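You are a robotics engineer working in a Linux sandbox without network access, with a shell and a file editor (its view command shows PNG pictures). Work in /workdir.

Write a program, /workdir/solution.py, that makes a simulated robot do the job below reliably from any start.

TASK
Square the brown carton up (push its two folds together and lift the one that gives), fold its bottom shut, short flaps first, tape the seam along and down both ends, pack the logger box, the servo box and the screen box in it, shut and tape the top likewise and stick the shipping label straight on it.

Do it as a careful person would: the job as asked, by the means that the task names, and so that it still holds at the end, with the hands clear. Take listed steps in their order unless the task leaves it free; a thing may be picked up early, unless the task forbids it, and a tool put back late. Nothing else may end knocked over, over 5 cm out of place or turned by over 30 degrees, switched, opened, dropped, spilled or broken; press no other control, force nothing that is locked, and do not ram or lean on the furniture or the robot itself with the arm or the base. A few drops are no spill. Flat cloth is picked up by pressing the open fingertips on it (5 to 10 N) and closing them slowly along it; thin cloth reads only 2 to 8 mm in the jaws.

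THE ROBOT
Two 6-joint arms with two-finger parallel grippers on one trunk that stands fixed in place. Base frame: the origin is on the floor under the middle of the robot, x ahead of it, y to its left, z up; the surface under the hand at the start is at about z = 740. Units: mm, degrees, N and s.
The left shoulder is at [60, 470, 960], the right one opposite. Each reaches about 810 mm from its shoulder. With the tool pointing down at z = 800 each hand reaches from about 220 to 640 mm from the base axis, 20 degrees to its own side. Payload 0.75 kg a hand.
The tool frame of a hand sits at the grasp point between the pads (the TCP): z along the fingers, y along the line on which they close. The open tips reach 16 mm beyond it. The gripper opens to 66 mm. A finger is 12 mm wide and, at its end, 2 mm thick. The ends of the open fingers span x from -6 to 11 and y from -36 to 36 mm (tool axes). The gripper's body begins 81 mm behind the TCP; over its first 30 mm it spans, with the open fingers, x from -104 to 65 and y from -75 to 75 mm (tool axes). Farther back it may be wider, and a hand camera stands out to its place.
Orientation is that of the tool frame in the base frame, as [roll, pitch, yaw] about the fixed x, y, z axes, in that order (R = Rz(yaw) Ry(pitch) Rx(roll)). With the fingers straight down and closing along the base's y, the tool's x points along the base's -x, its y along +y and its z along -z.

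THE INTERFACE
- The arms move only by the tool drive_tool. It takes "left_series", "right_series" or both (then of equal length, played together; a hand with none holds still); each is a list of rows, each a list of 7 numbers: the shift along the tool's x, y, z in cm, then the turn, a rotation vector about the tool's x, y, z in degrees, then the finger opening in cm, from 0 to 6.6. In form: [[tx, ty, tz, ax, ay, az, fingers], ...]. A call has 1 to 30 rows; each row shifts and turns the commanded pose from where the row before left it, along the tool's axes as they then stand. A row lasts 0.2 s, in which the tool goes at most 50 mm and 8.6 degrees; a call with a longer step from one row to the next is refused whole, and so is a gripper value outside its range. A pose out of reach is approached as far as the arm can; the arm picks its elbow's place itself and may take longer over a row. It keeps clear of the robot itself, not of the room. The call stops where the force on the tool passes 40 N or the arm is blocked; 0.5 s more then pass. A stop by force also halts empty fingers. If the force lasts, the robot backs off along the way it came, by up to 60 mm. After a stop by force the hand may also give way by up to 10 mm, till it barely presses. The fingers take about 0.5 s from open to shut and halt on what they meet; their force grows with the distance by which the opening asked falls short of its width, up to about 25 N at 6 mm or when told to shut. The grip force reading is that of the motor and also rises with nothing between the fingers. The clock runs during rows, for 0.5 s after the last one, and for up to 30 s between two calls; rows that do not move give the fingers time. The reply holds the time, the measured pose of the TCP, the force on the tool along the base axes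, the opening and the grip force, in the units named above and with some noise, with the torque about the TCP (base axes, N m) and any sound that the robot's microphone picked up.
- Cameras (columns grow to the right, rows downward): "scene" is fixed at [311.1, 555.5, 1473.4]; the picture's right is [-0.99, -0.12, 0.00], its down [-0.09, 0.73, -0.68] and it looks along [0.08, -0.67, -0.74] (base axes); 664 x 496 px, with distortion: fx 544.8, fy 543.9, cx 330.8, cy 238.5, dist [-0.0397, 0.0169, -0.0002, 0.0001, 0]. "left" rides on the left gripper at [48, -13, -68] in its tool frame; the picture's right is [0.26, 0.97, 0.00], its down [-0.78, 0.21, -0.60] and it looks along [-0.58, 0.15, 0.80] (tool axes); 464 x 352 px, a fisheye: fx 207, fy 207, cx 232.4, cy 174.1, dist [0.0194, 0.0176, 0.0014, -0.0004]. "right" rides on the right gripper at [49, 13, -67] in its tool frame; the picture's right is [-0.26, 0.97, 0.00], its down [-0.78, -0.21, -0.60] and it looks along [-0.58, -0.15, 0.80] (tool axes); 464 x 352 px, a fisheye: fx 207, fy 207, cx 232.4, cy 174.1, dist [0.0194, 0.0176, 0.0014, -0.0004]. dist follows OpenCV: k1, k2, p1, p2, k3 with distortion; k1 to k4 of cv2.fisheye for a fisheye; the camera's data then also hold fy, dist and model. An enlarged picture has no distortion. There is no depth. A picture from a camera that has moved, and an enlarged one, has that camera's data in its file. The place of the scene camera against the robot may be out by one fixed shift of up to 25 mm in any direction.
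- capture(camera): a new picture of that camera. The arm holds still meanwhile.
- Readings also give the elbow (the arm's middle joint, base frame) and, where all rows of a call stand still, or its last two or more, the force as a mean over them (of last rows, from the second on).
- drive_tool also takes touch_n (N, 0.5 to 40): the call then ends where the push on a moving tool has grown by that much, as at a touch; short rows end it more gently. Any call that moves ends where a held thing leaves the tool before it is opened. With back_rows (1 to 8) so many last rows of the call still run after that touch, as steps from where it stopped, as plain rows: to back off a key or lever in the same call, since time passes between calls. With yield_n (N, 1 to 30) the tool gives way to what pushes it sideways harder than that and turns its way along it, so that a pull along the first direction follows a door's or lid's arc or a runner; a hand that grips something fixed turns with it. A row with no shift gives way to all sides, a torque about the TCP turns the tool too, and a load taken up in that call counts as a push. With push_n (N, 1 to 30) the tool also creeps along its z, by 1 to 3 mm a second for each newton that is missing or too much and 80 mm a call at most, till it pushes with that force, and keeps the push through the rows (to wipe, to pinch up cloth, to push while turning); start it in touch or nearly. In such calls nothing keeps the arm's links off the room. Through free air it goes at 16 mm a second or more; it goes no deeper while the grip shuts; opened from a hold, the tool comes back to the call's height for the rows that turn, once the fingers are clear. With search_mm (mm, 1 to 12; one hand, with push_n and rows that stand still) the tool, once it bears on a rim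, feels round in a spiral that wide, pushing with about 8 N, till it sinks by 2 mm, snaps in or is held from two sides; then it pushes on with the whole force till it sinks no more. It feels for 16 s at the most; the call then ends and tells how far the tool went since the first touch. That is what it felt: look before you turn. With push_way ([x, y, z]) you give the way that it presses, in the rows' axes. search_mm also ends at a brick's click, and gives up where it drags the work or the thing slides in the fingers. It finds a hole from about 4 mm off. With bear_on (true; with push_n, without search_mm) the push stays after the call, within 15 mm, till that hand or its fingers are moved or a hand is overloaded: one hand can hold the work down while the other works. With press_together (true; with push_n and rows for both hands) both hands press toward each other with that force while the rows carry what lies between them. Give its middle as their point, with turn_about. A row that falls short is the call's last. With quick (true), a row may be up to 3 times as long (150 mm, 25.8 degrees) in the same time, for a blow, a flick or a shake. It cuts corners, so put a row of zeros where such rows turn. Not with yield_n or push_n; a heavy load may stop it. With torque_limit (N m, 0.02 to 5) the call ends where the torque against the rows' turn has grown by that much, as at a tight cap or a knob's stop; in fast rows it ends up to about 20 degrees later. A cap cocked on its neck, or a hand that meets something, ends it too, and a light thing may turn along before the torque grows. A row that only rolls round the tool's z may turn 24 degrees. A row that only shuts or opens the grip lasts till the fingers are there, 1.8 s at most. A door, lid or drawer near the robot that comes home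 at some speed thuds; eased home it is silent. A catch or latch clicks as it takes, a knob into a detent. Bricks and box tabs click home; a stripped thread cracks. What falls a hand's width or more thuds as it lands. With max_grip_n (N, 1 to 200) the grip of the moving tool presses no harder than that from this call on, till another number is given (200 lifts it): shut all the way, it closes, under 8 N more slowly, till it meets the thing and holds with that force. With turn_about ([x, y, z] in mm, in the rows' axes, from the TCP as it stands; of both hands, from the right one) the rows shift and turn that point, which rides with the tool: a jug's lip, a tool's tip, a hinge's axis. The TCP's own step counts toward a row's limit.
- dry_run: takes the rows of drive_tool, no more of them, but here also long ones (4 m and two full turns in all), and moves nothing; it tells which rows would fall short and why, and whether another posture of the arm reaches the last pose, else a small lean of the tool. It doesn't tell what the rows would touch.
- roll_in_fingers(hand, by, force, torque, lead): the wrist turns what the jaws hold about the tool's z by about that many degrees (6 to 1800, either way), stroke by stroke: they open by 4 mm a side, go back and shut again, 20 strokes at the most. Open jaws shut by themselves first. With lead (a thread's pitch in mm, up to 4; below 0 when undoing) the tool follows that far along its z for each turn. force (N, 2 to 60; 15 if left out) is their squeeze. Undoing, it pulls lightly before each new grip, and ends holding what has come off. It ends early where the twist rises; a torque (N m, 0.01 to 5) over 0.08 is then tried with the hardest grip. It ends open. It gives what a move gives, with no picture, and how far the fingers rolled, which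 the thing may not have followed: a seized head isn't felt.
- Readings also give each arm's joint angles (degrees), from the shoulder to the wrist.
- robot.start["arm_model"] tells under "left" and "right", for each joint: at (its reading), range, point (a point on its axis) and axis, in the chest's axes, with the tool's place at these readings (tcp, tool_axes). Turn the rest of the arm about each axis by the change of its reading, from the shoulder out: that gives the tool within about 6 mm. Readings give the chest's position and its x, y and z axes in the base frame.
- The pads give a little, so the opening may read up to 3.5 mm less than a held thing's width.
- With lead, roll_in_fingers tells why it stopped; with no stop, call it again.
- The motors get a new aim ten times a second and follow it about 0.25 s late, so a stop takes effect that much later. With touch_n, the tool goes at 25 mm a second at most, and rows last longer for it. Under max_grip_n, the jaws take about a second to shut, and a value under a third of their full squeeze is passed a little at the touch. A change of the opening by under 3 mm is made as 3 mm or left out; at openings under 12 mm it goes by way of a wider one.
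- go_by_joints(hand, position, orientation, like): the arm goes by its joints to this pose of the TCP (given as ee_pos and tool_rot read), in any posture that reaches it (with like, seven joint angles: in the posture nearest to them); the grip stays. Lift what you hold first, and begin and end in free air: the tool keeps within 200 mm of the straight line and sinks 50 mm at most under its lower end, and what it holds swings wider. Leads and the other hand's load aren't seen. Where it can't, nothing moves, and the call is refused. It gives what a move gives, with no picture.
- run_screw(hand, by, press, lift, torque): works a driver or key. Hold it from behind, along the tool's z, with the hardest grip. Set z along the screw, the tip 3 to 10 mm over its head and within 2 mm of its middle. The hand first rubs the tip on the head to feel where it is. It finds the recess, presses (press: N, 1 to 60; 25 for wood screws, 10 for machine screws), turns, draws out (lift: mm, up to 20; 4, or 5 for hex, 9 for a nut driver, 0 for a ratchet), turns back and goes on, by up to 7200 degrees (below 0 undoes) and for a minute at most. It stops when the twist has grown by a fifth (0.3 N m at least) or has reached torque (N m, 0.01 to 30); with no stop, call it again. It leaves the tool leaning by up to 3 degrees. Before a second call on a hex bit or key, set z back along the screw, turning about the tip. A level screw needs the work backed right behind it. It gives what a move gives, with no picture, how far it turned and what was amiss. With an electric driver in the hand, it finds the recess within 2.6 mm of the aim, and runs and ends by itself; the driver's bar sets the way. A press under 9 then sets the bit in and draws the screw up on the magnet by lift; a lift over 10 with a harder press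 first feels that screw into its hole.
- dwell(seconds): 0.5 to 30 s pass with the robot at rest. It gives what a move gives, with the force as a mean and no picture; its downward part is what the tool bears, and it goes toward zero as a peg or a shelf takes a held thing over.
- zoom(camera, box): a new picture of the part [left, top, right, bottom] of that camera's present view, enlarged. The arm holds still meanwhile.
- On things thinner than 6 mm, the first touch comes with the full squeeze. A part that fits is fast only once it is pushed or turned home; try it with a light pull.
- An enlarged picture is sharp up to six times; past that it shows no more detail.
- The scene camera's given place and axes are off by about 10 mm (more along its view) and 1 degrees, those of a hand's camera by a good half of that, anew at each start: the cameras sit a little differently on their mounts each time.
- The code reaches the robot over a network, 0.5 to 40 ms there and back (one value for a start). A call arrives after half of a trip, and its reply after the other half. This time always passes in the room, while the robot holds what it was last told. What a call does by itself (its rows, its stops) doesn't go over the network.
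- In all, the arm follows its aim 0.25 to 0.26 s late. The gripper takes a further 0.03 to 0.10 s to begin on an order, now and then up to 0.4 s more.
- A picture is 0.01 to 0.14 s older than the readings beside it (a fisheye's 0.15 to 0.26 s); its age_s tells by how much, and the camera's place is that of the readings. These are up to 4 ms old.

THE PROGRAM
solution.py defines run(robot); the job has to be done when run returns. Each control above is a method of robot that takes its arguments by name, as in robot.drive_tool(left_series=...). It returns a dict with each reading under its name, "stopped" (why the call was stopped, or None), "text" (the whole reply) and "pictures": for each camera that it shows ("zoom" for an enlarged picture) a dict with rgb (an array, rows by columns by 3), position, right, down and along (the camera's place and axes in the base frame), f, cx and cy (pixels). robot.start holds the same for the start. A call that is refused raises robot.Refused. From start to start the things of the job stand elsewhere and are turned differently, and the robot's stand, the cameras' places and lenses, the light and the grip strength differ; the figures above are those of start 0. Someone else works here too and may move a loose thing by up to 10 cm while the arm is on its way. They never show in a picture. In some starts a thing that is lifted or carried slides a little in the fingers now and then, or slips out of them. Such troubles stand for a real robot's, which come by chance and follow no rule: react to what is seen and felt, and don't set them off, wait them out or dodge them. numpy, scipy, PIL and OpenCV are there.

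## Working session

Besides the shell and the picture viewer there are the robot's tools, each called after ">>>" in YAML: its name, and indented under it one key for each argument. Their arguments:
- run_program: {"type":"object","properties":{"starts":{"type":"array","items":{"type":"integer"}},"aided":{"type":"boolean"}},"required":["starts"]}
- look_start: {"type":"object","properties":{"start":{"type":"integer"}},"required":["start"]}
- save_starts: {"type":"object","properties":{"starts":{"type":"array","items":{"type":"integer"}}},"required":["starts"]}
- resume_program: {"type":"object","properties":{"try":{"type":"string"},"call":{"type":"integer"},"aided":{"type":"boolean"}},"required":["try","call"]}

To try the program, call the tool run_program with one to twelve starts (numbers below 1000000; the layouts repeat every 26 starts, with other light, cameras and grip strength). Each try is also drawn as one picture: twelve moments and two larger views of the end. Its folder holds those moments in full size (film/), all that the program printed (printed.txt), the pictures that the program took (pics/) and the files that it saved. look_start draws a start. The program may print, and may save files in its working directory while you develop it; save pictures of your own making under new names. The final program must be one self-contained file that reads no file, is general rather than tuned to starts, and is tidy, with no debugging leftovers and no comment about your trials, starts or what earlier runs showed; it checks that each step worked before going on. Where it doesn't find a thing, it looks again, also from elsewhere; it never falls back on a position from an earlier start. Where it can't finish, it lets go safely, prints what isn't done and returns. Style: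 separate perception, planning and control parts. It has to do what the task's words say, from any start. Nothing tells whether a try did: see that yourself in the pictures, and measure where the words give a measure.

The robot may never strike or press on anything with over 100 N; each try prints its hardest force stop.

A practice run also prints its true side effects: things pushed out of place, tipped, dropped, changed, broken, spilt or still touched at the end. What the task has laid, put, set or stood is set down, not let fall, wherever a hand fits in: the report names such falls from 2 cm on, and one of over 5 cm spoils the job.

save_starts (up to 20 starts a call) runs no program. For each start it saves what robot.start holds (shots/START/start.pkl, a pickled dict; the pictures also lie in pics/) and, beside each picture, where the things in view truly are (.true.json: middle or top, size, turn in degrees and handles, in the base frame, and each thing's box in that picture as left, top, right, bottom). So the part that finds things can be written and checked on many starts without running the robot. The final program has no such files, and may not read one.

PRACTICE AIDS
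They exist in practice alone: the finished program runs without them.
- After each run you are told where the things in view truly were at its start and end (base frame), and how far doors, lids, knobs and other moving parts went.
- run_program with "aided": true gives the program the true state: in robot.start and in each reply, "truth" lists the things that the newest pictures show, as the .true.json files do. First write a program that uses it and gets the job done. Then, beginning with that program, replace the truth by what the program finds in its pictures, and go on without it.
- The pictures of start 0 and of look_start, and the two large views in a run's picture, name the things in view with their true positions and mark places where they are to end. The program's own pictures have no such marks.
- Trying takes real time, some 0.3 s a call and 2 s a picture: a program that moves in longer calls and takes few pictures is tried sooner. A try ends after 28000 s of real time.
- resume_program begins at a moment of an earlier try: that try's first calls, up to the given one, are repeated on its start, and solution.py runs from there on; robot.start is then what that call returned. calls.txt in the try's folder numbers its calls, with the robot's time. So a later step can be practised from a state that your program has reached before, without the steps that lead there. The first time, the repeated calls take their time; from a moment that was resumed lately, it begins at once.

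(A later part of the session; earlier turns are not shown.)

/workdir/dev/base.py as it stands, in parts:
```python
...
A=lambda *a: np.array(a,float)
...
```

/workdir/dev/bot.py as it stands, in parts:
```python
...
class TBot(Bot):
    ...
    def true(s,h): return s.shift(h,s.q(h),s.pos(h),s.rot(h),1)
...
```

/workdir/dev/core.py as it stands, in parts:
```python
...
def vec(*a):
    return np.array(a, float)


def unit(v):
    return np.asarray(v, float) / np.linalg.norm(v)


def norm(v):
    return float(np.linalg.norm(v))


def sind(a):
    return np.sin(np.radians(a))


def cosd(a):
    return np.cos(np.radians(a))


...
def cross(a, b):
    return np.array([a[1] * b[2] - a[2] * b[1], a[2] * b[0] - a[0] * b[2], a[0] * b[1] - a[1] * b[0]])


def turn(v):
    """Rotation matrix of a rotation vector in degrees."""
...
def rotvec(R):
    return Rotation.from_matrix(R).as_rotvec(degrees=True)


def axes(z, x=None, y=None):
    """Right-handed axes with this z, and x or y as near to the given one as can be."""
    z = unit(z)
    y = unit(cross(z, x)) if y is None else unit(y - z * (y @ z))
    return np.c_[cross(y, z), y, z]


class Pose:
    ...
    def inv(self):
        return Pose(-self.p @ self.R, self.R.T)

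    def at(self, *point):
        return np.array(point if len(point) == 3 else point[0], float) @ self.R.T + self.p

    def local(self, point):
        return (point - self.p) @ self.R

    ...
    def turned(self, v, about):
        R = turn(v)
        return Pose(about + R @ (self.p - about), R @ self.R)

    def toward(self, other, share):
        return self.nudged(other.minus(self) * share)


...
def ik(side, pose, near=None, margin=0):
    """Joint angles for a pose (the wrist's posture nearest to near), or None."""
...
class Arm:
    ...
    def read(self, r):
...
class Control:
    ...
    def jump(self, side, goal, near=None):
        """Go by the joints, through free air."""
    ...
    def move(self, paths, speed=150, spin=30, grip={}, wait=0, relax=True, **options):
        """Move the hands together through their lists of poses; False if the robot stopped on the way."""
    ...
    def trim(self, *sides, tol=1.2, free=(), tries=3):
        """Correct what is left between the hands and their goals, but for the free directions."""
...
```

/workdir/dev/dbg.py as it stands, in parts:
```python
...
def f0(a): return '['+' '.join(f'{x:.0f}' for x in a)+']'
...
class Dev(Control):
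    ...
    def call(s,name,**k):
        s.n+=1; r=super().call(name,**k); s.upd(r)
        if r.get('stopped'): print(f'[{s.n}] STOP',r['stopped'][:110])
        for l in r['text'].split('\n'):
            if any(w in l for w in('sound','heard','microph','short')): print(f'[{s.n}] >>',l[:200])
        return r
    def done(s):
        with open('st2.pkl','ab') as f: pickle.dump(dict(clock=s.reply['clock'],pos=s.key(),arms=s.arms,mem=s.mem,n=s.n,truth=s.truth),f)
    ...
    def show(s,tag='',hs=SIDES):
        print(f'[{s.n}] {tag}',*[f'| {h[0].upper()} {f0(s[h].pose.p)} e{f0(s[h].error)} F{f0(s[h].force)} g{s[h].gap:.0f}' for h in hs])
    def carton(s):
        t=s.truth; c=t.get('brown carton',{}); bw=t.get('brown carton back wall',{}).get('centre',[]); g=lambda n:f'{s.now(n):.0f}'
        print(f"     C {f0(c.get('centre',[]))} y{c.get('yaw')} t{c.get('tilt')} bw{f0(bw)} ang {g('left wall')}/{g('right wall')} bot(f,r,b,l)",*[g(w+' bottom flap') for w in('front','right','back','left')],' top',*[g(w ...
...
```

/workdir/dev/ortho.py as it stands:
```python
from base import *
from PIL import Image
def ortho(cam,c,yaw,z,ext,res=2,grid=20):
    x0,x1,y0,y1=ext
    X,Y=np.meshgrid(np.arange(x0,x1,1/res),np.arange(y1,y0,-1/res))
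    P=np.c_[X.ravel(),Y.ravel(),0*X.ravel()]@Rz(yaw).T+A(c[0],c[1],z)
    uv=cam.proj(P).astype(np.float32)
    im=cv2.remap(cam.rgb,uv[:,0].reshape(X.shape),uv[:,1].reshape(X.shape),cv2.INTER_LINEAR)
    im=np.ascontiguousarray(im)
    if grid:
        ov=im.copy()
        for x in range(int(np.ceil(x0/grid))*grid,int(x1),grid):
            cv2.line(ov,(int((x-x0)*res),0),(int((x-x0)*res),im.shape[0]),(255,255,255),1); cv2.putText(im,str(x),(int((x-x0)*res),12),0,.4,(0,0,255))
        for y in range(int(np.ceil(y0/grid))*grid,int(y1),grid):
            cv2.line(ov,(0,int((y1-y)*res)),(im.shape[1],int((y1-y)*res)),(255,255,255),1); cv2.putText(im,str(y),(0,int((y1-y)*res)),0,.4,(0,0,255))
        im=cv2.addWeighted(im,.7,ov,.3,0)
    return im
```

>>> resume_program:
  try: "017_start0"
  call: 44
  aided: true

```text
start 0: the program ran to its end; ended at 76 s after 27 calls; force stops 5, the hardest at 40 N; side effects: none; picture: runs/025_start0/film.png
truly, at the start (base frame, mm): brown carton middle [324.0, -44.0, 742.0], turned -94.0 degrees; logger box middle [542.0, 143.0, 760.0], turned -27.0 degrees; brown carton inside top [284.0, -41.0, 818.0], turned -94.0 degrees; servo box middle [605.0, -196.0, 757.0], turned 141.0 degrees; screen box middle [520.0, -31.0, 755.0], turned 75.0 degrees; shipping label middle [539.0, -321.0, 815.0], turned -87.0 degrees; brown carton back top flap middle [396.0, -200.0, 751.0], turned to 0.0 degrees (shut 90.0, open 0.0); brown carton back wall middle [312.0, -194.0, 751.0], turned to 178.0 degrees (shut 90.0, open 0.0); brown carton back bottom flap middle [229.0, -187.0, 751.0], turned to 0.0 degrees (shut 90.0, open 0.0); brown carton front top flap middle [407.0, -51.0, 742.0], turned to 0.0 degrees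 (shut 90.0, open 0.0); label feeder middle [565.0, -320.0, 777.0], turned -87.0 degrees; brown carton left top flap middle [406.0, -15.0, 748.0], turned to 0.0 degrees (shut 90.0, open 0.0); brown carton left wall middle [327.0, -9.0, 748.0], turned to 2.0 degrees (shut 90.0, open 0.0); brown carton front bottom flap middle [240.0, -38.0, 742.0], turned to 0.0 degrees (shut 90.0, open 0.0); brown carton left bottom flap middle [247.0, -3.0, 748.0], turned to 0.0 degrees (shut 90.0, open 0.0); red tape gun middle [458.0, -501.0, 769.0], turned 3.0 degrees
truly, at the end (base frame, mm): brown carton middle [345.0, -2.0, 742.0], turned -94.0 degrees; logger box middle [542.0, 143.0, 760.0], turned -27.0 degrees; brown carton inside top [306.0, 1.0, 818.0], turned -94.0 degrees; servo box middle [605.0, -196.0, 757.0], turned 141.0 degrees; screen box middle [520.0, -31.0, 755.0], turned 75.0 degrees; shipping label middle [539.0, -321.0, 815.0], turned -87.0 degrees; brown carton right wall middle [337.0, -110.0, 819.0], turned to 92.6 degrees (shut 90.0, open 0.0); brown carton right bottom flap middle [257.0, -104.0, 819.0], turned to -0.0 degrees (shut 90.0, open 0.0); brown carton right top flap middle [417.0, -116.0, 819.0], turned to -0.0 degrees (shut 90.0, open 0.0); brown carton left wall middle [354.0, 113.0, 819.0], turned to 92.6 degrees (shut 90.0, open 0.0); brown carton left bottom flap middle [274.0, 119.0, 819.0], turned to 0.0 degrees (shut 90.0, open 0.0); brown carton left top flap middle [433.0, 107.0, 819.0], turned to 0.0 degrees (shut 90.0, open 0.0); brown carton back wall middle [346.0, 5.0, 895.0], turned to 87.4 degrees (shut 90.0, open 0.0); brown carton back bottom flap middle [262.0, 12.0, 895.0], turned to 0.0 degrees (shut 90.0, open 0.0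); brown carton back top flap middle [429.0, -1.0, 895.0], turned to 0.0 degrees (shut 90.0, open 0.0); label feeder middle [565.0, -320.0, 777.0], turned -87.0 degrees
truly, parts that move: brown carton back top flap turns from 90 (shut) to 0 (open) degrees: 0 at the start, 0 to 0 on the way, 0 at the end; brown carton back wall turns from 90 (shut) to 0 (open) degrees: 178 at the start, 45 to 178 on the way, 87.4 at the end; brown carton back bottom flap turns from 90 (shut) to 0 (open) degrees: 0 at the start, 0 to 0 on the way, 0 at the end; brown carton front top flap turns from 90 (shut) to 0 (open) degrees: 0 at the start, 0 to 0.2 on the way, 0.2 at the end; brown carton left top flap turns from 90 (shut) to 0 (open) degrees: 0 at the start, 0 to 0 on the way, 0 at the end; brown carton left wall turns from 90 (shut) to 0 (open) degrees: 2 at the start, 2 to 135 on the way, 92.6 at the end; brown carton front bottom flap turns from 90 (shut) to 0 (open) degrees: 0 at the start, 0 to 0.1 on the way, 0.1 at the end; brown carton left bottom flap turns from 90 (shut) to 0 (open) degrees: 0 at the start, 0 to 0 on the way, 0 at the end
resumed; match 0.03 call 44
[ 329.1 -142.9  744.8] 95.1
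100 100.7 [-7 -4 8] [1 5 7 1 0 -0] [336 -29 742]
110 110.2 [-6 -5 5] [1 5 7 1 -0 -0] [336 -29 742]
120 120.1 [-6 -5 5] [-1 6 7 1 -0 -0] [336 -29 742]
130 130.5 [-6 -6 4] [-3 7 7 1 -0 0] [336 -29 742]
140 135.0 [-7 -15 18] [10 -2 16 1 -1 -1] [336 -29 742]
[52] STOP stopped in row 4 (right hand): the force on the tool passed its limit at 40 N (the readings are from after the
150 135.0 [3 6 3] [0 0 0 0 0 0] [339 -22 742]
[53] STOP stopped in row 8 (right hand): the force on the tool passed its limit at 40 N (the readings are from after the
160 135.0 [1 3 1] [0 0 0 0 0 0] [342 -10 742]
[54] STOP stopped in row 7 (right hand): the force on the tool passed its limit at 40 N (the readings are from after the
170 135.0 [-1 -3 2] [0 0 0 0 0 0] [344 -5 742]
     C [344 -5 742] y-94.0 t0 bw[352 100 851] ang 135/135 bot(f,r,b,l) 0 -0 0 0  top 0 -0 0 0
[56] STOP stopped in row 6 (right hand): the force on the tool passed its limit at 40 N (the readings are from after the
[57] STOP stopped in row 6 (right hand): the force on the tool passed its limit at 40 N (the readings are from after the
 back 170:135.0 160:135.0 150:135.0 140:131.2 130:118.0 120:102.2 110:92.8 100:92.6 90:92.6 80:92.6 70:92.6 60:92.6 50:92.6 40:92.6 30:92.6
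     C [345 -2 742] y-94.0 t0 bw[346 5 895] ang 93/93 bot(f,r,b,l) 0 -0 0 0  top 0 -0 0 0
```

```bash
cd /workdir
cat dev/fit.py; tail -5 runs/025_start0/calls.txt
```

```text
from ortho import *
from scipy.optimize import least_squares
from scipy.ndimage import map_coordinates
TH=3.5
def carton_boxes(c,R,ang=2.,fl=None):
    """c,R: front wall frame (x=u toward right, y=v toward top, z=inward). returns cuboids"""
    fl=fl if fl is not None else np.zeros(8)
    a=np.radians(ang); d=A(np.cos(a),0,np.sin(a)); e=TH/2
    H=[A(-110,0,e),A(110,0,e),A(110,0,e)+150*d,A(-110,0,e)+150*d]
    out=[]
    for i in range(4):
        p,q=H[i],H[(i+1)%4]; x=unit(q-p); y=A(0,1,0); n=np.cross(x,y) # inward
        L=np.linalg.norm(q-p)/2; hv=45.5 if i%2==0 else 41.7; m=(p+q)/2-n*e
        out.append((c+R@m,R@np.c_[x,y,n],A(L,hv,e),'tan'))
        for k,s in enumerate((-1,1)):
            t=np.radians(fl[i+4*k]); w=s*y*np.cos(t)+n*np.sin(t)
            out.append((c+R@(m+s*y*hv+w*37.5),R@np.c_[x,w,np.cross(x,w)],A(L-3.5,37.5,e),'tan'))
    return out
def hits(o,d,B,tmax=None):
    """first-hit distance of rays per cuboid"""
    T=np.full((len(B),len(d)),np.inf)
    for k,(c,R,h,_) in enumerate(B):
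        oo=(o-c)@R; dd=d@R; dd=np.where(np.abs(dd)<1e-9,1e-9,dd)
        t1=(-h-oo)/dd; t2=(h-oo)/dd
        lo=np.minimum(t1,t2).max(1); hi=np.maximum(t1,t2).min(1)
        T[k]=np.where((lo<hi)&(lo>0),lo,np.inf)
    return T
def classes(rgb):
    hsv=cv2.cvtColor(cv2.GaussianBlur(rgb,(0,0),.7).astype(np.float32)/255,cv2.COLOR_RGB2HSV); h,s,v=hsv[...,0],hsv[...,1],hsv[...,2]
    return dict(tan=(h>20)&(h<50)&(s>.35)&(v>.22),green=(h>95)&(h<165)&(s>.2)&(v>.13),teal=(h>165)&(h<195)&(s>.55)&(v>.12),blue=(h>198)&(h<230)&(s>.62)&(v>.1),white=(s<.25)&(v>.4)&((h<80)|(h>300)))
def samples(cam,B,step=12):
    P=[];D=[];K=[];L=[]
    for k,(c,R,h,_) in enumerate(B):
        o=(cam.p-c)@R
        for ax in range(3):
            if h[ax]<5: continue
            i,j=(ax+1)%3,(ax+2)%3
            for si in(-1,1):
                for sj in(-1,1):
                    if (si*o[i]>h[i])==(sj*o[j]>h[j]): continue
                    n=max(2,int(2*h[ax]/step)); l=np.zeros((n,3)); l[:,ax]=np.linspace(-1,1,n+2)[1:-1]*h[ax]; l[:,i]=si*h[i]; l[:,j]=sj*h[j]
                    L.append(l); P.append(c+l@R.T); D.append(np.tile(R[:,ax],(n,1))); K+=[k]*n
    P,D,K,L=np.vstack(P),np.vstack(D),np.array(K),np.vstack(L)
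    uv=cam.proj(P); t=cam.proj(P+D)-uv; t/=np.linalg.norm(t,axis=1)[:,None]+1e-9; n=np.c_[-t[:,1],t[:,0]]
    H,W=cam.rgb.shape[:2]; ok=(uv>3).all(1)&(uv[:,0]<W-4)&(uv[:,1]<H-4)&((P-cam.p)@cam.R[:,2]>0)
    P,K,L,uv,n=P[ok],K[ok],L[ok],uv[ok],n[ok]
    Ta=hits(cam.p,cam.ray(uv+n*.15),B); Tb=hits(cam.p,cam.ray(uv-n*.15),B)
    ia,ib=np.isfinite(Ta).any(0),np.isfinite(Tb).any(0)
    ok=ia!=ib; n[ia]*=-1
    return P[ok],K[ok],L[ok],uv[ok],n[ok]
def match(cam,cls,B,K,uv,n,rng):
    s=np.arange(-rng-3,rng+3.01,.5); X=uv[:,None,:]+n[:,None,:]*s[None,:,None]; co=[X[...,1],X[...,0]]
    img=cam.rgb.astype(np.float32)
    prof=np.stack([map_coordinates(img[...,c],co,order=1,mode='nearest') for c in range(3)],-1)
    names=np.array([B[k][3] for k in K]); ins=np.zeros(X.shape[:2])
    for nm in set(names): ins[names==nm]=map_coordinates(cls[nm].astype(np.float32),co,order=1)[names==nm]
    out=map_coordinates(cls['green'].astype(np.float32),co,order=1)
    W=dict(tan=A(1,-1,0),teal=A(-.5,-.5,1),blue=A(0,-1,1),white=A(1,-.5,0))
    f=(prof*np.array([W[x] for x in names])[:,None,:]).sum(-1)
    g=(f[:,4:-8]+f[:,5:-7]-f[:,7:-5]-f[:,8:-4])*ins[:,:-12]*out[:,12:]
    j=g.argmax(1); i=np.arange(len(j)); best=g[i,j]; jj=np.clip(j,1,g.shape[1]-2)
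    a,b,c=g[i,jj-1],g[i,jj],g[i,jj+1]; d=np.clip(.5*(a-c)/(a-2*b+c-1e-6),-1,1)
    off=s[6:-6][jj]+d*.5
    return uv+n*off[:,None],best>20
def fitcam(cam,B):
    cls=classes(cam.rgb)
    for rng in (20,14,8,5,3,3):
        P,K,L,uv,n=samples(cam,B); q,ok=match(cam,cls,B,K,uv,n,rng); P,q,n=P[ok],q[ok],n[ok]
        p0,R0=cam.p.copy(),cam.R.copy()
        def res(x):
            cam.p=p0+x[:3]; cam.R=Ro.from_rotvec(np.radians(x[3:])).as_matrix()@R0
            return np.r_[((cam.proj(P)-q)*n).sum(1),x[:3]*.02,x[3:]*.05]
        r=least_squares(res,np.zeros(6),loss='soft_l1' if rng>8 else 'cauchy',f_scale=max(.4,rng/8)); e=res(r.x)[:-6]
    cov=np.linalg.inv(r.jac.T@r.jac)*.3**2
    return len(e),np.median(np.abs(e)),np.sqrt(np.diag(cov)),(P,q,n)
def world(T):
    c=A(*T['brown carton']['centre']); c[2]=741.75
    a=A(*T['brown carton back wall']['pivot'])-A(*T['brown carton left wall']['centre'])
    B=carton_boxes(c,Rz(np.degrees(np.arctan2(a[1],a[0]))))
    for n,k in(('logger box','teal'),('servo box','blue'),('screen box','white')):
        B.append((A(*T[n]['centre']),Rz(T[n]['yaw']),A(*T[n]['size'])/2,k))
    return B
67 72.7 s drive_tool
68 73.8 s drive_tool
69 74.9 s drive_tool
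70 76.0 s drive_tool
71 76.0 s capture
```

```bash
cd /workdir && python3 - <<'E'
import json,glob,numpy as np,pickle
for s in range(26):
    T={}
    for f in glob.glob(f'shots/{s}/pics/*.true.json'):
        for t in json.load(open(f))['things']: T[t['name']]=t
    o=[f'{s:2d}']
    for n in ('brown carton','logger box','servo box','screen box','label feeder','red tape gun'):
        t=T.get(n)
        o.append(f"{n.split()[0][:3] if n!='red tape gun' else 'gun'} "+(f"{t['centre'][0]:4.0f},{t['centre'][1]:4.0f},{t['yaw']:4.0f}" if t else '      -       '))
    print(' | '.join(o))
E
```

```text
 0 | bro  324, -44, -94 | log  542, 143, -27 | ser  605,-196, 141 | scr  520, -31,  75 | lab  565,-320, -87 | gun  458,-501,   3
 1 | bro  347, -39, -81 | log  364, 184, -50 | ser  584, 179, -78 | scr  569, -72, -10 | lab  628,-254, -72 | gun  548,-480,  13
 2 | bro  377,-108, -84 | log  562, 185, 179 | ser  381,  85,-163 | scr  584, -85, -15 | lab  656,-343, -84 | gun  432,-519,  -2
 3 | bro  415,-155, -90 | log  556,  28,-103 | ser  569, 125, 154 | scr  627,-256,  -9 | lab  656,-380, -90 | gun  449,-546,  10
 4 | bro  371, -70, -66 | log  365, 207,  55 | ser  574, 119, 179 | scr  638, -90,-134 | lab  651,-249,-108 | gun  497,-474, -11
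 5 | bro  393,-117,-103 | log  413, 154, 134 | ser  567,  37,  65 | scr  604,-144,  43 | lab  588,-313, -98 | gun  451,-471,  -3
 6 | bro       -        | log  458,  80, -72 | ser  581,-155,  -5 | scr  552,-281,-129 | lab  606,-430, -90 | gun  385,-601,   3
 7 | bro  371, -67, -81 | log  454, 226, 148 | ser  647, 112, 126 | scr  565,   6,-163 | lab  654,-233, -84 | gun  498,-458,  16
 8 | bro  423,-112, -89 | log  317, 213,  15 | ser  456, 180, -87 | scr  608,  67,-126 | lab  635,-235,-118 | gun       -       
 9 | bro       -        | log  611,  29,-148 | ser  583, 161, 103 | scr  674,-129,-108 | lab  656,-280, -90 | gun  449,-446,  10
10 | bro  343, -50, -76 | log  610, 100, 110 | ser  591,-210,-102 | scr  599, -87, 175 | lab  647,-347, -83 | gun  454,-506,   3
11 | bro  395,-150, -51 | log  448,  79, -79 | ser  322, 131, -38 | scr  634,-120, 149 | lab       -        | gun  442,-580,   2
12 | bro       -        | log  338, 125,-104 | ser  603, 108,-154 | scr  590, -15, -20 | lab  590,-295, -71 | gun  493,-520,   9
13 | bro  400,-186,-104 | log  416,  98, 150 | ser  609,  55,-127 | scr  640,-103, -38 | lab  637,-280, -85 | gun  460,-550,  35
14 | bro       -        | log  601, -39,  56 | ser  397, 181,-157 | scr  576,-185,  62 | lab  616,-325, -97 | gun       -       
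15 | bro  415, -55, -90 | log  383, 202, 121 | ser  609,  54, 152 | scr  606, -82,  96 | lab  656,-280, -90 | gun  449,-446,  10
16 | bro  372, -62, -97 | log  290, 148,   3 | ser  522, 178,   8 | scr  393, 137, -15 | lab  650,-246,-110 | gun       -       
17 | bro  381,  -7, -92 | log  356, 210, 100 | ser  581, 150,-161 | scr  608,-150, 102 | lab  656,-280, -90 | gun  449,-446,  10
18 | bro  341, -55, -80 | log  324, 138,  53 | ser  438, 222,  -1 | scr  613,-155, 171 | lab       -        | gun       -       
19 | bro  415,-155, -90 | log  391, 125, 120 | ser  565, 136, -87 | scr  508,  47, -75 | lab  656,-380, -90 | gun  449,-546,  10
20 | bro  283, -27, -87 | log  581, -31,-145 | ser  449, 152, -84 | scr  583, 135,  21 | lab  589,-248, -79 | gun       -       
21 | bro  294,  29,-103 | log  526,  27,  50 | ser  462,-126, 115 | scr  450, 213, -43 | lab  514,-267, -96 | gun  468,-452, -15
22 | bro       -        | log  370, 219,   5 | ser  304,  68, 176 | scr  539, 197,-100 | lab  643,-230, -98 | gun       -       
23 | bro  378, -71, -76 | log  322, 121, 113 | ser  583, -35,  80 | scr  492, 116,  35 | lab  627,-243, -92 | gun  547,-490,   7
24 | bro  365,-117, -75 | log  387, 172,  98 | ser  543,  47,-124 | scr  612, -81, -92 | lab  604,-311, -91 | gun  418,-528,  20
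25 | bro       -        | log  417, 166,  20 | ser  611, 165,  10 | scr  639,-165,  -5 | lab       -        | gun  427,-425,  12
```

```bash
cd /workdir && cat > dev/shapes.py <<'E'
"""models of the things"""
from core import *

BOARD, FLAP = 3.5, 75.0
WALLS = ('front', 'right', 'back', 'left')


def carton_slabs(skew=90., flaps=np.zeros(8)):
    """(pose, half size) of each wall, its bottom flap and its top flap; x runs along the carton, y to its top."""
    d = vec(cosd(skew), 0, sind(skew)) * 75
    hinges = [-110 * X - d, 110 * X - d, 110 * X + d, -110 * X + d]
    slabs = []
    for i in range(4):
        a, b = hinges[i], hinges[(i + 1) % 4]
        along = unit(b - a)
        inward = cross(along, Y)
        length, height = norm(b - a) / 2, (45.5, 41.7)[i % 2]
        middle = (a + b - inward * BOARD) / 2
        slabs.append((Pose(middle, np.c_[along, Y, inward]), vec(length, height, BOARD / 2)))
        for end, fold in ((-Y, flaps[i]), (Y, flaps[i + 4])):
            out = end * cosd(fold) + inward * sind(fold)
            slabs.append((Pose(middle + end * height + out * FLAP / 2, np.c_[along, out, cross(along, out)]),
                          vec(length - BOARD, FLAP / 2, BOARD / 2)))
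    return slabs
E
cat >> dev/dbg.py <<'E'
    def box(s,cam='scene'):
        from shapes import carton_slabs,WALLS
        r=s.call('capture',camera=cam); s.done(); T={t['name']:t for t in r['truth']}
        nm=[('brown carton' if (w,p)==('front','wall') else f'brown carton {w} {p}') for w in WALLS for p in('wall','bottom flap','top flap')]
        th=[T[n]['now'] if 'back' not in n else 180-T[n]['now'] for n in nm[3::3] if n in T][0]
        fl=[T.get(n,{}).get('now',0) for n in nm[1::3]+nm[2::3]]
        S=carton_slabs(th,fl); A=np.array([x[0].p for x,n in zip(S,nm) if n in T]); B=np.array([T[n]['centre'] for n in nm if n in T])
        Rm=Rotation.align_vectors(B-B.mean(0),A-A.mean(0))[0].as_matrix(); P=Pose(B.mean(0)-Rm@A.mean(0),Rm)
        print(f"     box {f0(P.p)} u{np.round(Rm[:,0],2).tolist()} v{np.round(Rm[:,1],2).tolist()} th{th:.0f} bot(f,r,b,l)",*[f"{T[n]['now']:.0f}" if n in T else '-' for n in nm[1::3]],'top',*[f"{T[n]['now']:.0f}" if n in T else '-' for n in nm[2::3]],f'res {np.abs(P.at(A)-B).max():.1f}')
        return P
def tip(p,Rm): return Pose(p-Rm[:,2]*16,Rm)
E
python3 - <<'E'
import re
s=open('/workdir/dev/core.py').read()
s=s.replace("return np.array(point if len(point) == 3 else point[0], float) @ self.R.T + self.p","return np.array(point if len(point) == 3 else point[0], float) @ self.R.T + self.p")
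open('/workdir/dev/core.py','w').write(s)
E
cat > solution.py <<'E'
import sys; sys.path.insert(0,'/workdir/dev')
from dbg import *
def run(robot):
    c=Dev(robot,0); L,R=c['left'],c['right']
    c.move(dict(right=R.goal+vec(0,-100,200)))
    B=c.box(); u,v,w=B.R.T
    G=tip(B.at(0,-45.5+14,76.75),axes(v,x=u))
    for Rm in (axes(v,x=u),axes(v,x=-u)):
        print([ik('left',Pose(G.p-v*d,Rm)) for d in (0,100)])
    for x in (u,-u):
      for d in (0,100,200):
        P=Pose(G.p-v*d,axes(v,x=x)); a=L.sent
        r=c.call('dry_run',left_series=[[*(a.local(P.p)/10).tolist(),*rotvec(a.R.T@P.R).tolist(),4]]); print(f0(P.p),r['text'][:300])
E
```

```text
(no output)
```

>>> resume_program:
  try: "025_start0"
  call: 71
  aided: true

```text
start 0: the program ran to its end; ended at 79 s after 8 calls; force stops 5, the hardest at 40 N; side effects: none; picture: runs/026_start0/film.png
truly, at the start (base frame, mm): brown carton middle [324.0, -44.0, 742.0], turned -94.0 degrees; logger box middle [542.0, 143.0, 760.0], turned -27.0 degrees; brown carton inside top [284.0, -41.0, 818.0], turned -94.0 degrees; servo box middle [605.0, -196.0, 757.0], turned 141.0 degrees; screen box middle [520.0, -31.0, 755.0], turned 75.0 degrees; shipping label middle [539.0, -321.0, 815.0], turned -87.0 degrees; brown carton back top flap middle [396.0, -200.0, 751.0], turned to 0.0 degrees (shut 90.0, open 0.0); brown carton back wall middle [312.0, -194.0, 751.0], turned to 178.0 degrees (shut 90.0, open 0.0); brown carton back bottom flap middle [229.0, -187.0, 751.0], turned to 0.0 degrees (shut 90.0, open 0.0); brown carton front top flap middle [407.0, -51.0, 742.0], turned to 0.0 degrees (shut 90.0, open 0.0); label feeder middle [565.0, -320.0, 777.0], turned -87.0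 degrees; brown carton left top flap middle [406.0, -15.0, 748.0], turned to 0.0 degrees (shut 90.0, open 0.0); brown carton left wall middle [327.0, -9.0, 748.0], turned to 2.0 degrees (shut 90.0, open 0.0); brown carton front bottom flap middle [240.0, -38.0, 742.0], turned to 0.0 degrees (shut 90.0, open 0.0); brown carton left bottom flap middle [247.0, -3.0, 748.0], turned to 0.0 degrees (shut 90.0, open 0.0); red tape gun middle [458.0, -501.0, 769.0], turned 3.0 degrees
truly, at the end (base frame, mm): brown carton middle [345.0, -2.0, 742.0], turned -94.0 degrees; logger box middle [542.0, 143.0, 760.0], turned -27.0 degrees; brown carton inside top [306.0, 1.0, 818.0], turned -94.0 degrees; servo box middle [605.0, -196.0, 757.0], turned 141.0 degrees; screen box middle [520.0, -31.0, 755.0], turned 75.0 degrees; shipping label middle [539.0, -321.0, 815.0], turned -87.0 degrees; brown carton left wall middle [354.0, 113.0, 819.0], turned to 92.6 degrees (shut 90.0, open 0.0); brown carton left bottom flap middle [274.0, 119.0, 819.0], turned to 0.0 degrees (shut 90.0, open 0.0); brown carton left top flap middle [433.0, 107.0, 819.0], turned to 0.0 degrees (shut 90.0, open 0.0); brown carton back wall middle [346.0, 5.0, 895.0], turned to 87.4 degrees (shut 90.0, open 0.0); brown carton back bottom flap middle [262.0, 12.0, 895.0], turned to 0.0 degrees (shut 90.0, open 0.0); brown carton back top flap middle [429.0, -1.0, 895.0], turned to 0.0 degrees (shut 90.0, open 0.0); red tape gun middle [458.0, -501.0, 769.0], turned 3.0 degrees; brown carton front top flap middle [429.0, -8.0, 742.0], turned to 0.6 degrees (shut 90.0, open 0.0); yellow cloth middle [577.0, 343.0, 763.0], its own corners [[670.0, 352.0, 741.0], [631.0, 289.0, 741.0], [522.0, 301.0, 741.0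], [547.0, 438.0, 750.0]], 22% lying open; brown carton right wall middle [337.0, -110.0, 819.0], turned to 92.6 degrees (shut 90.0, open 0.0)
truly, parts that move: brown carton back top flap turns from 90 (shut) to 0 (open) degrees: 0 at the start, 0 to 0 on the way, 0 at the end; brown carton back wall turns from 90 (shut) to 0 (open) degrees: 178 at the start, 45 to 178 on the way, 87.4 at the end; brown carton back bottom flap turns from 90 (shut) to 0 (open) degrees: 0 at the start, 0 to 0 on the way, 0 at the end; brown carton front top flap turns from 90 (shut) to 0 (open) degrees: 0 at the start, 0 to 0.6 on the way, 0.6 at the end; brown carton left top flap turns from 90 (shut) to 0 (open) degrees: 0 at the start, 0 to 0 on the way, 0 at the end; brown carton left wall turns from 90 (shut) to 0 (open) degrees: 2 at the start, 2 to 135 on the way, 92.6 at the end; brown carton front bottom flap turns from 90 (shut) to 0 (open) degrees: 0 at the start, 0 to 0.1 on the way, 0.1 at the end; brown carton left bottom flap turns from 90 (shut) to 0 (open) degrees: 0 at the start, 0 to 0 on the way, 0 at the end
p 1 - 0 0 res 1.1
[array([  85.1,   46.2,   93.7,  -97.1,   84. , -129.9]), array([  97.8,   45.5,   95.1,  -87.3,   92.2, -129.4])]
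[array([ 85.1,  46.2,  93.7, -97.1,  84. ,  50.1]), array([ 97.8,  45.5,  95.1, -87.3,  92.2,  50.6])]
[74] >> left hand would fall short: row 1 (row 1: joint 4 at its end (1 is at the shoulder); short by 143.0 mm and 57.0 degrees; another posture of the arm reaches the last pose)
[298 5 895] left hand would fall short: row 1 (row 1: joint 4 at its end (1 is at the shoulder); short by 143.0 mm and 57.0 degrees; another posture of the arm reaches the last pose)
[75] >> left hand would fall short: row 1 (row 1: joint 4 at its end (1 is at the shoulder); short by 173.0 mm and 60.0 degrees; no clear posture reaches the last pose from here; it does with the tool turned 
[198 13 895] left hand would fall short: row 1 (row 1: joint 4 at its end (1 is at the shoulder); short by 173.0 mm and 60.0 degrees; no clear posture reaches the last pose from here; it does with the tool turned by [1.0, 15.0, 0.0] degrees about the base axes)
[76] >> left hand would fall short: row 1 (row 1: joint 4 at its end (1 is at the shoulder); short by 221.0 mm and 63.0 degrees; no clear posture reaches the last pose from here; it does with the tool turned 
[99 20 895] left hand would fall short: row 1 (row 1: joint 4 at its end (1 is at the shoulder); short by 221.0 mm and 63.0 degrees; no clear posture reaches the last pose from here; it does with the tool turned by [1.0, 15.0, 0.0] degrees about the base axes)
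[298 5 895] every row is in reach
[78] >> left hand would fall short: row 1 (row 1: the arm would meet the robot's body; short by 21.0 mm and 12.0 degrees; no clear posture reaches the last pose from here; it does with the tool turned by [1.0
[198 13 895] left hand would fall short: row 1 (row 1: the arm would meet the robot's body; short by 21.0 mm and 12.0 degrees; no clear posture reaches the last pose from here; it does with the tool turned by [1.0, 15.0, 0.0] degrees about the base axes)
[79] >> left hand would fall short: row 1 (row 1: the arm would meet the robot's body; short by 25.0 mm and 11.0 degrees; no clear posture reaches the last pose from here; it does with the tool turned by [1.0
[99 20 895] left hand would fall short: row 1 (row 1: the arm would meet the robot's body; short by 25.0 mm and 11.0 degrees; no clear posture reaches the last pose from here; it does with the tool turned by [1.0, 15.0, 0.0] degrees about the base axes)
```

```bash
cd /workdir && ls runs/026_start0 runs/026_start0/film; head -8 runs/026_start0/printed.txt
```

```text
runs/026_start0:
calls.txt
film
film.png
pics
printed.txt
solution.py
st2.pkl

runs/026_start0/film:
00_43s.png
01_48s.png
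02_54s.png
03_54s.png
04_59s.png
05_65s.png
06_70s.png
07_76s.png
08_76s.png
09_76s.png
10_79s.png
11_79s.png
resumed; match 0.05 call 71
     box [345 2 819] u[-0.08, -1.0, -0.0] v[1.0, -0.08, 0.0] th93 bot(f,r,b,l) 0 - 0 0 top 1 - 0 0 res 1.1
[array([  85.1,   46.2,   93.7,  -97.1,   84. , -129.9]), array([  97.8,   45.5,   95.1,  -87.3,   92.2, -129.4])]
[array([ 85.1,  46.2,  93.7, -97.1,  84. ,  50.1]), array([ 97.8,  45.5,  95.1, -87.3,  92.2,  50.6])]
[74] >> left hand would fall short: row 1 (row 1: joint 4 at its end (1 is at the shoulder); short by 143.0 mm and 57.0 degrees; another posture of the arm reaches the last pose)
[298 5 895] left hand would fall short: row 1 (row 1: joint 4 at its end (1 is at the shoulder); short by 143.0 mm and 57.0 degrees; another posture of the arm reaches the last pose)
[75] >> left hand would fall short: row 1 (row 1: joint 4 at its end (1 is at the shoulder); short by 173.0 mm and 60.0 degrees; no clear posture reaches the last pose from here; it does with the tool turned 
[198 13 895] left hand would fall short: row 1 (row 1: joint 4 at its end (1 is at the shoulder); short by 173.0 mm and 60.0 degrees; no clear posture reaches the last pose from here; it does with the tool turned by [1.0, 15.0, 0.0] degrees about the base axes)
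```

View /workdir/runs/026_start0/film.png

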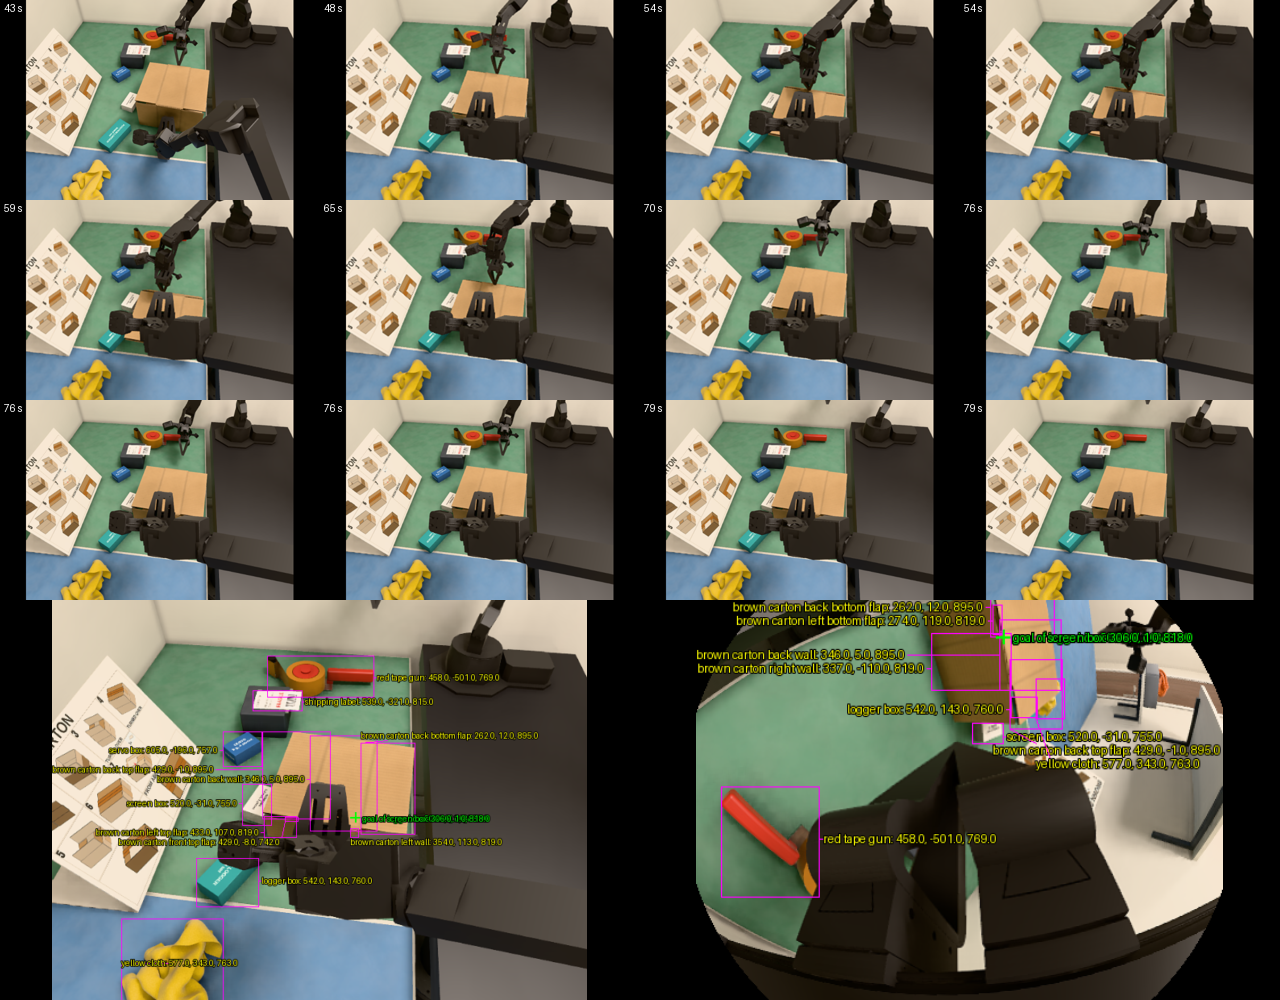

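```bash
cd /workdir && cat > solution.py <<'E'
import sys; sys.path.insert(0,'/workdir/dev')
from dbg import *
def run(robot):
    c=Dev(robot,0); L,R=c['left'],c['right']
    c.move(dict(right=R.goal+vec(0,-100,200)))
    B=c.box(); u,v,w=B.R.T
    t=B.at(0,-45.5+14,76.75)
    def entry(d): return tip(t-v*d,turn(-u*d*.22)@axes(v,x=-u))
    c.jump('left',entry(105)+Z*30); c.move(dict(left=entry(105)),grip=dict(left=45)); c.trim('left')
    c.move(dict(left=[entry(d) for d in (80,60,40,20,0)]),speed=80); c.trim('left'); c.show()
    c.move(dict(left=None),grip=dict(left=0),wait=4); c.show('shut'); B=c.box()
    I=L.goal.inv()@B
    up=Pose(B.p+Z*90,B.R); st=up.turned(-90*u,up.p)
    end=Pose((360,-60,740+120.5+40),np.c_[-X,-Z,-Y]); print(np.linalg.det(end.R))
    end=Pose((360,-60,740+120.5+40),np.c_[X,-Z,Y]); print(np.linalg.det(end.R))
    H=lambda P:P@I.inv()
    path=[H(up)]+[H(up.toward(st,k/6)) for k in range(1,7)]+[H(st.toward(end,k/4)) for k in range(1,5)]
    for P in path: print(ik('left',P))
    c.move(dict(left=path),speed=100,spin=30); c.show('up'); c.box()
    c.move(dict(left=L.goal-Z*41),speed=50); c.show('down'); c.box()
    c.move(dict(left=None),grip=dict(left=40),wait=3); c.move(dict(left=L.goal+Z*110)); B=c.box()
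E
```

```text
(no output)
```

>>> resume_program:
  try: "025_start0"
  call: 71
  aided: true

```text
start 0: the program crashed; ended at 90 s after 9 calls; force stops 0; side effects: parcel back is still touched; picture: runs/027_start0/film.png
truly, at the start (base frame, mm): brown carton middle [324.0, -44.0, 742.0], turned -94.0 degrees; logger box middle [542.0, 143.0, 760.0], turned -27.0 degrees; brown carton inside top [284.0, -41.0, 818.0], turned -94.0 degrees; servo box middle [605.0, -196.0, 757.0], turned 141.0 degrees; screen box middle [520.0, -31.0, 755.0], turned 75.0 degrees; shipping label middle [539.0, -321.0, 815.0], turned -87.0 degrees; brown carton back top flap middle [396.0, -200.0, 751.0], turned to 0.0 degrees (shut 90.0, open 0.0); brown carton back wall middle [312.0, -194.0, 751.0], turned to 178.0 degrees (shut 90.0, open 0.0); brown carton back bottom flap middle [229.0, -187.0, 751.0], turned to 0.0 degrees (shut 90.0, open 0.0); brown carton front top flap middle [407.0, -51.0, 742.0], turned to 0.0 degrees (shut 90.0, open 0.0); label feeder middle [565.0, -320.0, 777.0], turned -87.0 degrees; brown carton left top flap middle [406.0, -15.0, 748.0], turned to 0.0 degrees (shut 90.0, open 0.0); brown carton left wall middle [327.0, -9.0, 748.0], turned to 2.0 degrees (shut 90.0, open 0.0); brown carton front bottom flap middle [240.0, -38.0, 742.0], turned to 0.0 degrees (shut 90.0, open 0.0); brown carton left bottom flap middle [247.0, -3.0, 748.0], turned to 0.0 degrees (shut 90.0, open 0.0); red tape gun middle [458.0, -501.0, 769.0], turned 3.0 degrees
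truly, at the end (base frame, mm): brown carton middle [347.0, -1.0, 743.0], turned -94.0 degrees; logger box middle [542.0, 143.0, 760.0], turned -27.0 degrees; servo box middle [605.0, -196.0, 757.0], turned 141.0 degrees; screen box middle [520.0, -31.0, 755.0], turned 75.0 degrees; shipping label middle [539.0, -321.0, 815.0], turned -87.0 degrees; brown carton back bottom flap middle [261.0, -19.0, 894.0], turned to 0.6 degrees (shut 90.0, open 0.0); brown carton back wall middle [345.0, -25.0, 894.0], turned to 98.9 degrees (shut 90.0, open 0.0); brown carton left bottom flap middle [274.0, 104.0, 820.0], turned to 0.0 degrees (shut 90.0, open 0.0); brown carton left wall middle [354.0, 98.0, 820.0], turned to 81.1 degrees (shut 90.0, open 0.0); brown carton back top flap middle [429.0, -31.0, 894.0], turned to 0.0 degrees (shut 90.0, open 0.0); brown carton right bottom flap middle [258.0, -119.0, 817.0], turned to -0.0 degrees (shut 90.0, open 0.0); brown carton front bottom flap middle [263.0, 5.0, 743.0], turned to 0.1 degrees (shut 90.0, open 0.0); brown carton right wall middle [338.0, -125.0, 818.0], turned to 81.1 degrees (shut 90.0, open 0.0); brown carton left top flap middle [434.0, 93.0, 819.0], turned to 0.0 degrees (shut 90.0, open 0.0); brown carton right top flap middle [417.0, -130.0, 817.0], turned to -0.0 degrees (shut 90.0, open 0.0); brown carton front top flap middle [430.0, -7.0, 743.0], turned to 0.6 degrees (shut 90.0, open 0.0)
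truly, parts that move: brown carton back top flap turns from 90 (shut) to 0 (open) degrees: 0 at the start, 0 to 0 on the way, 0 at the end; brown carton back wall turns from 90 (shut) to 0 (open) degrees: 178 at the start, 87.4 to 178 on the way, 98.9 at the end; brown carton back bottom flap turns from 90 (shut) to 0 (open) degrees: 0 at the start, 0 to 0.6 on the way, 0.6 at the end; brown carton front top flap turns from 90 (shut) to 0 (open) degrees: 0 at the start, 0 to 0.6 on the way, 0.6 at the end; brown carton left top flap turns from 90 (shut) to 0 (open) degrees: 0 at the start, 0 to 0 on the way, 0 at the end; brown carton left wall turns from 90 (shut) to 0 (open) degrees: 2 at the start, 2 to 92.6 on the way, 81.1 at the end; brown carton front bottom flap turns from 90 (shut) to 0 (open) degrees: 0 at the start, 0 to 0.1 on the way, 0.1 at the end; brown carton left bottom flap turns from 90 (shut) to 0 (open) degrees: 0 at the start, 0 to 0 on the way, 0 at the end
resumed; match 0.05 call 71
     box [345 2 819] u[-0.08, -1.0, -0.0] v[1.0, -0.08, 0.0] th93 bot(f,r,b,l) 0 - 0 0 top 1 - 0 0 res 1.1
[78]  | L [298 5 894] e[0 0 -1 0 -0 -0] F[-0 1 -3] g44 | R [316 -398 1041] e[-1 -1 3 2 -1 -0] F[2 -1 0] g0
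[79] shut | L [298 5 894] e[-0 0 -1 0 -0 0] F[-0 0 1] g2 | R [316 -398 1041] e[-1 -1 3 2 -1 -0] F[2 -1 -0] g0
     box [346 -13 818] u[-0.07, -1.0, -0.01] v[1.0, -0.07, -0.0] th81 bot(f,r,b,l) 0 -0 1 0 top 1 -0 0 0 res 1.3
1.0
1.0
[ 85.1  34.2  94.8 -95.9  82.8  39.4]
[ 81.5  28.5  91.  -82.8  71.7  26.6]
[ 76.4  26.3  83.8 -65.4  65.    9.7]
[ 70.2  28.   73.1 -45.3  65.2  -9.4]
[ 63.7  34.1  58.2 -26.8  73.2 -26. ]
[ 57.7  46.4  34.9 -12.   89.7 -37.5]
None
None
[52.6 46.7 37.2 -0.1 96.   5.7]
[54.7 40.8 48.5 -0.2 90.6 31.4]
[58.  39.  52.2 -0.2 88.8 58.3]
Traceback (most recent call last):
  File "solution.py", line 19, in run
    c.move(dict(left=path),speed=100,spin=30); c.show('up'); c.box()
    ~~~~~~^^^^^^^^^^^^^^^^^^^^^^^^^^^^^^^^^^^
  File "/workdir/dev/core.py", line 267, in move
    plan[s].append((goal, *arm.command(goal, *plan[s][-1][1:3])))
                           ~~~~~~~~~~~^^^^^^^^^^^^^^^^^^^^^^^^^
  File "/workdir/dev/core.py", line 207, in command
    raise Failed(f'the {self.side} hand cannot reach {goal.p.round()}')
core.Failed: the left hand cannot reach [419.  -4. 964.]
```

```bash
cd /workdir && cat > solution.py <<'E'
import sys; sys.path.insert(0,'/workdir/dev')
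from dbg import *
def run(robot):
    c=Dev(robot,0); L,R=c['left'],c['right']
    c.move(dict(right=R.goal+vec(0,-100,200),left=L.goal+Z*60))
    B=c.box(); u,v,w=B.R.T
    t=B.at(0,-45.5+14,76.75)
    def entry(d): return tip(t-v*d,turn(-u*d*.22)@axes(v,x=-u))
    c.jump('left',entry(105)+Z*110); c.box();c.move(dict(left=entry(105)),grip=dict(left=45)); c.trim('left'); c.box()
    c.move(dict(left=[entry(d) for d in (80,60,40,20,0)]),speed=80); c.trim('left'); c.show(); c.box()
    c.move(dict(left=None),grip=dict(left=0),wait=4); c.show('shut'); B=c.box()
    I=L.goal.inv()@B
    up=Pose(B.p+Z*85,B.R)
    end=Pose((360,-60,740+120.5+40),np.c_[X,-Z,Y])
    H=lambda P:P@I.inv()
    path=[H(up.toward(end,k/8)) for k in range(9)]
    for P in path: print(ik('left',P))
    c.move(dict(left=path),speed=100,spin=30); c.show('up'); c.box()
    c.move(dict(left=L.goal-Z*41),speed=50); c.show('down'); c.box()
    c.move(dict(left=None),grip=dict(left=40),wait=3); c.move(dict(left=L.goal+Z*105)); B=c.box()
E
```

```text
(no output)
```

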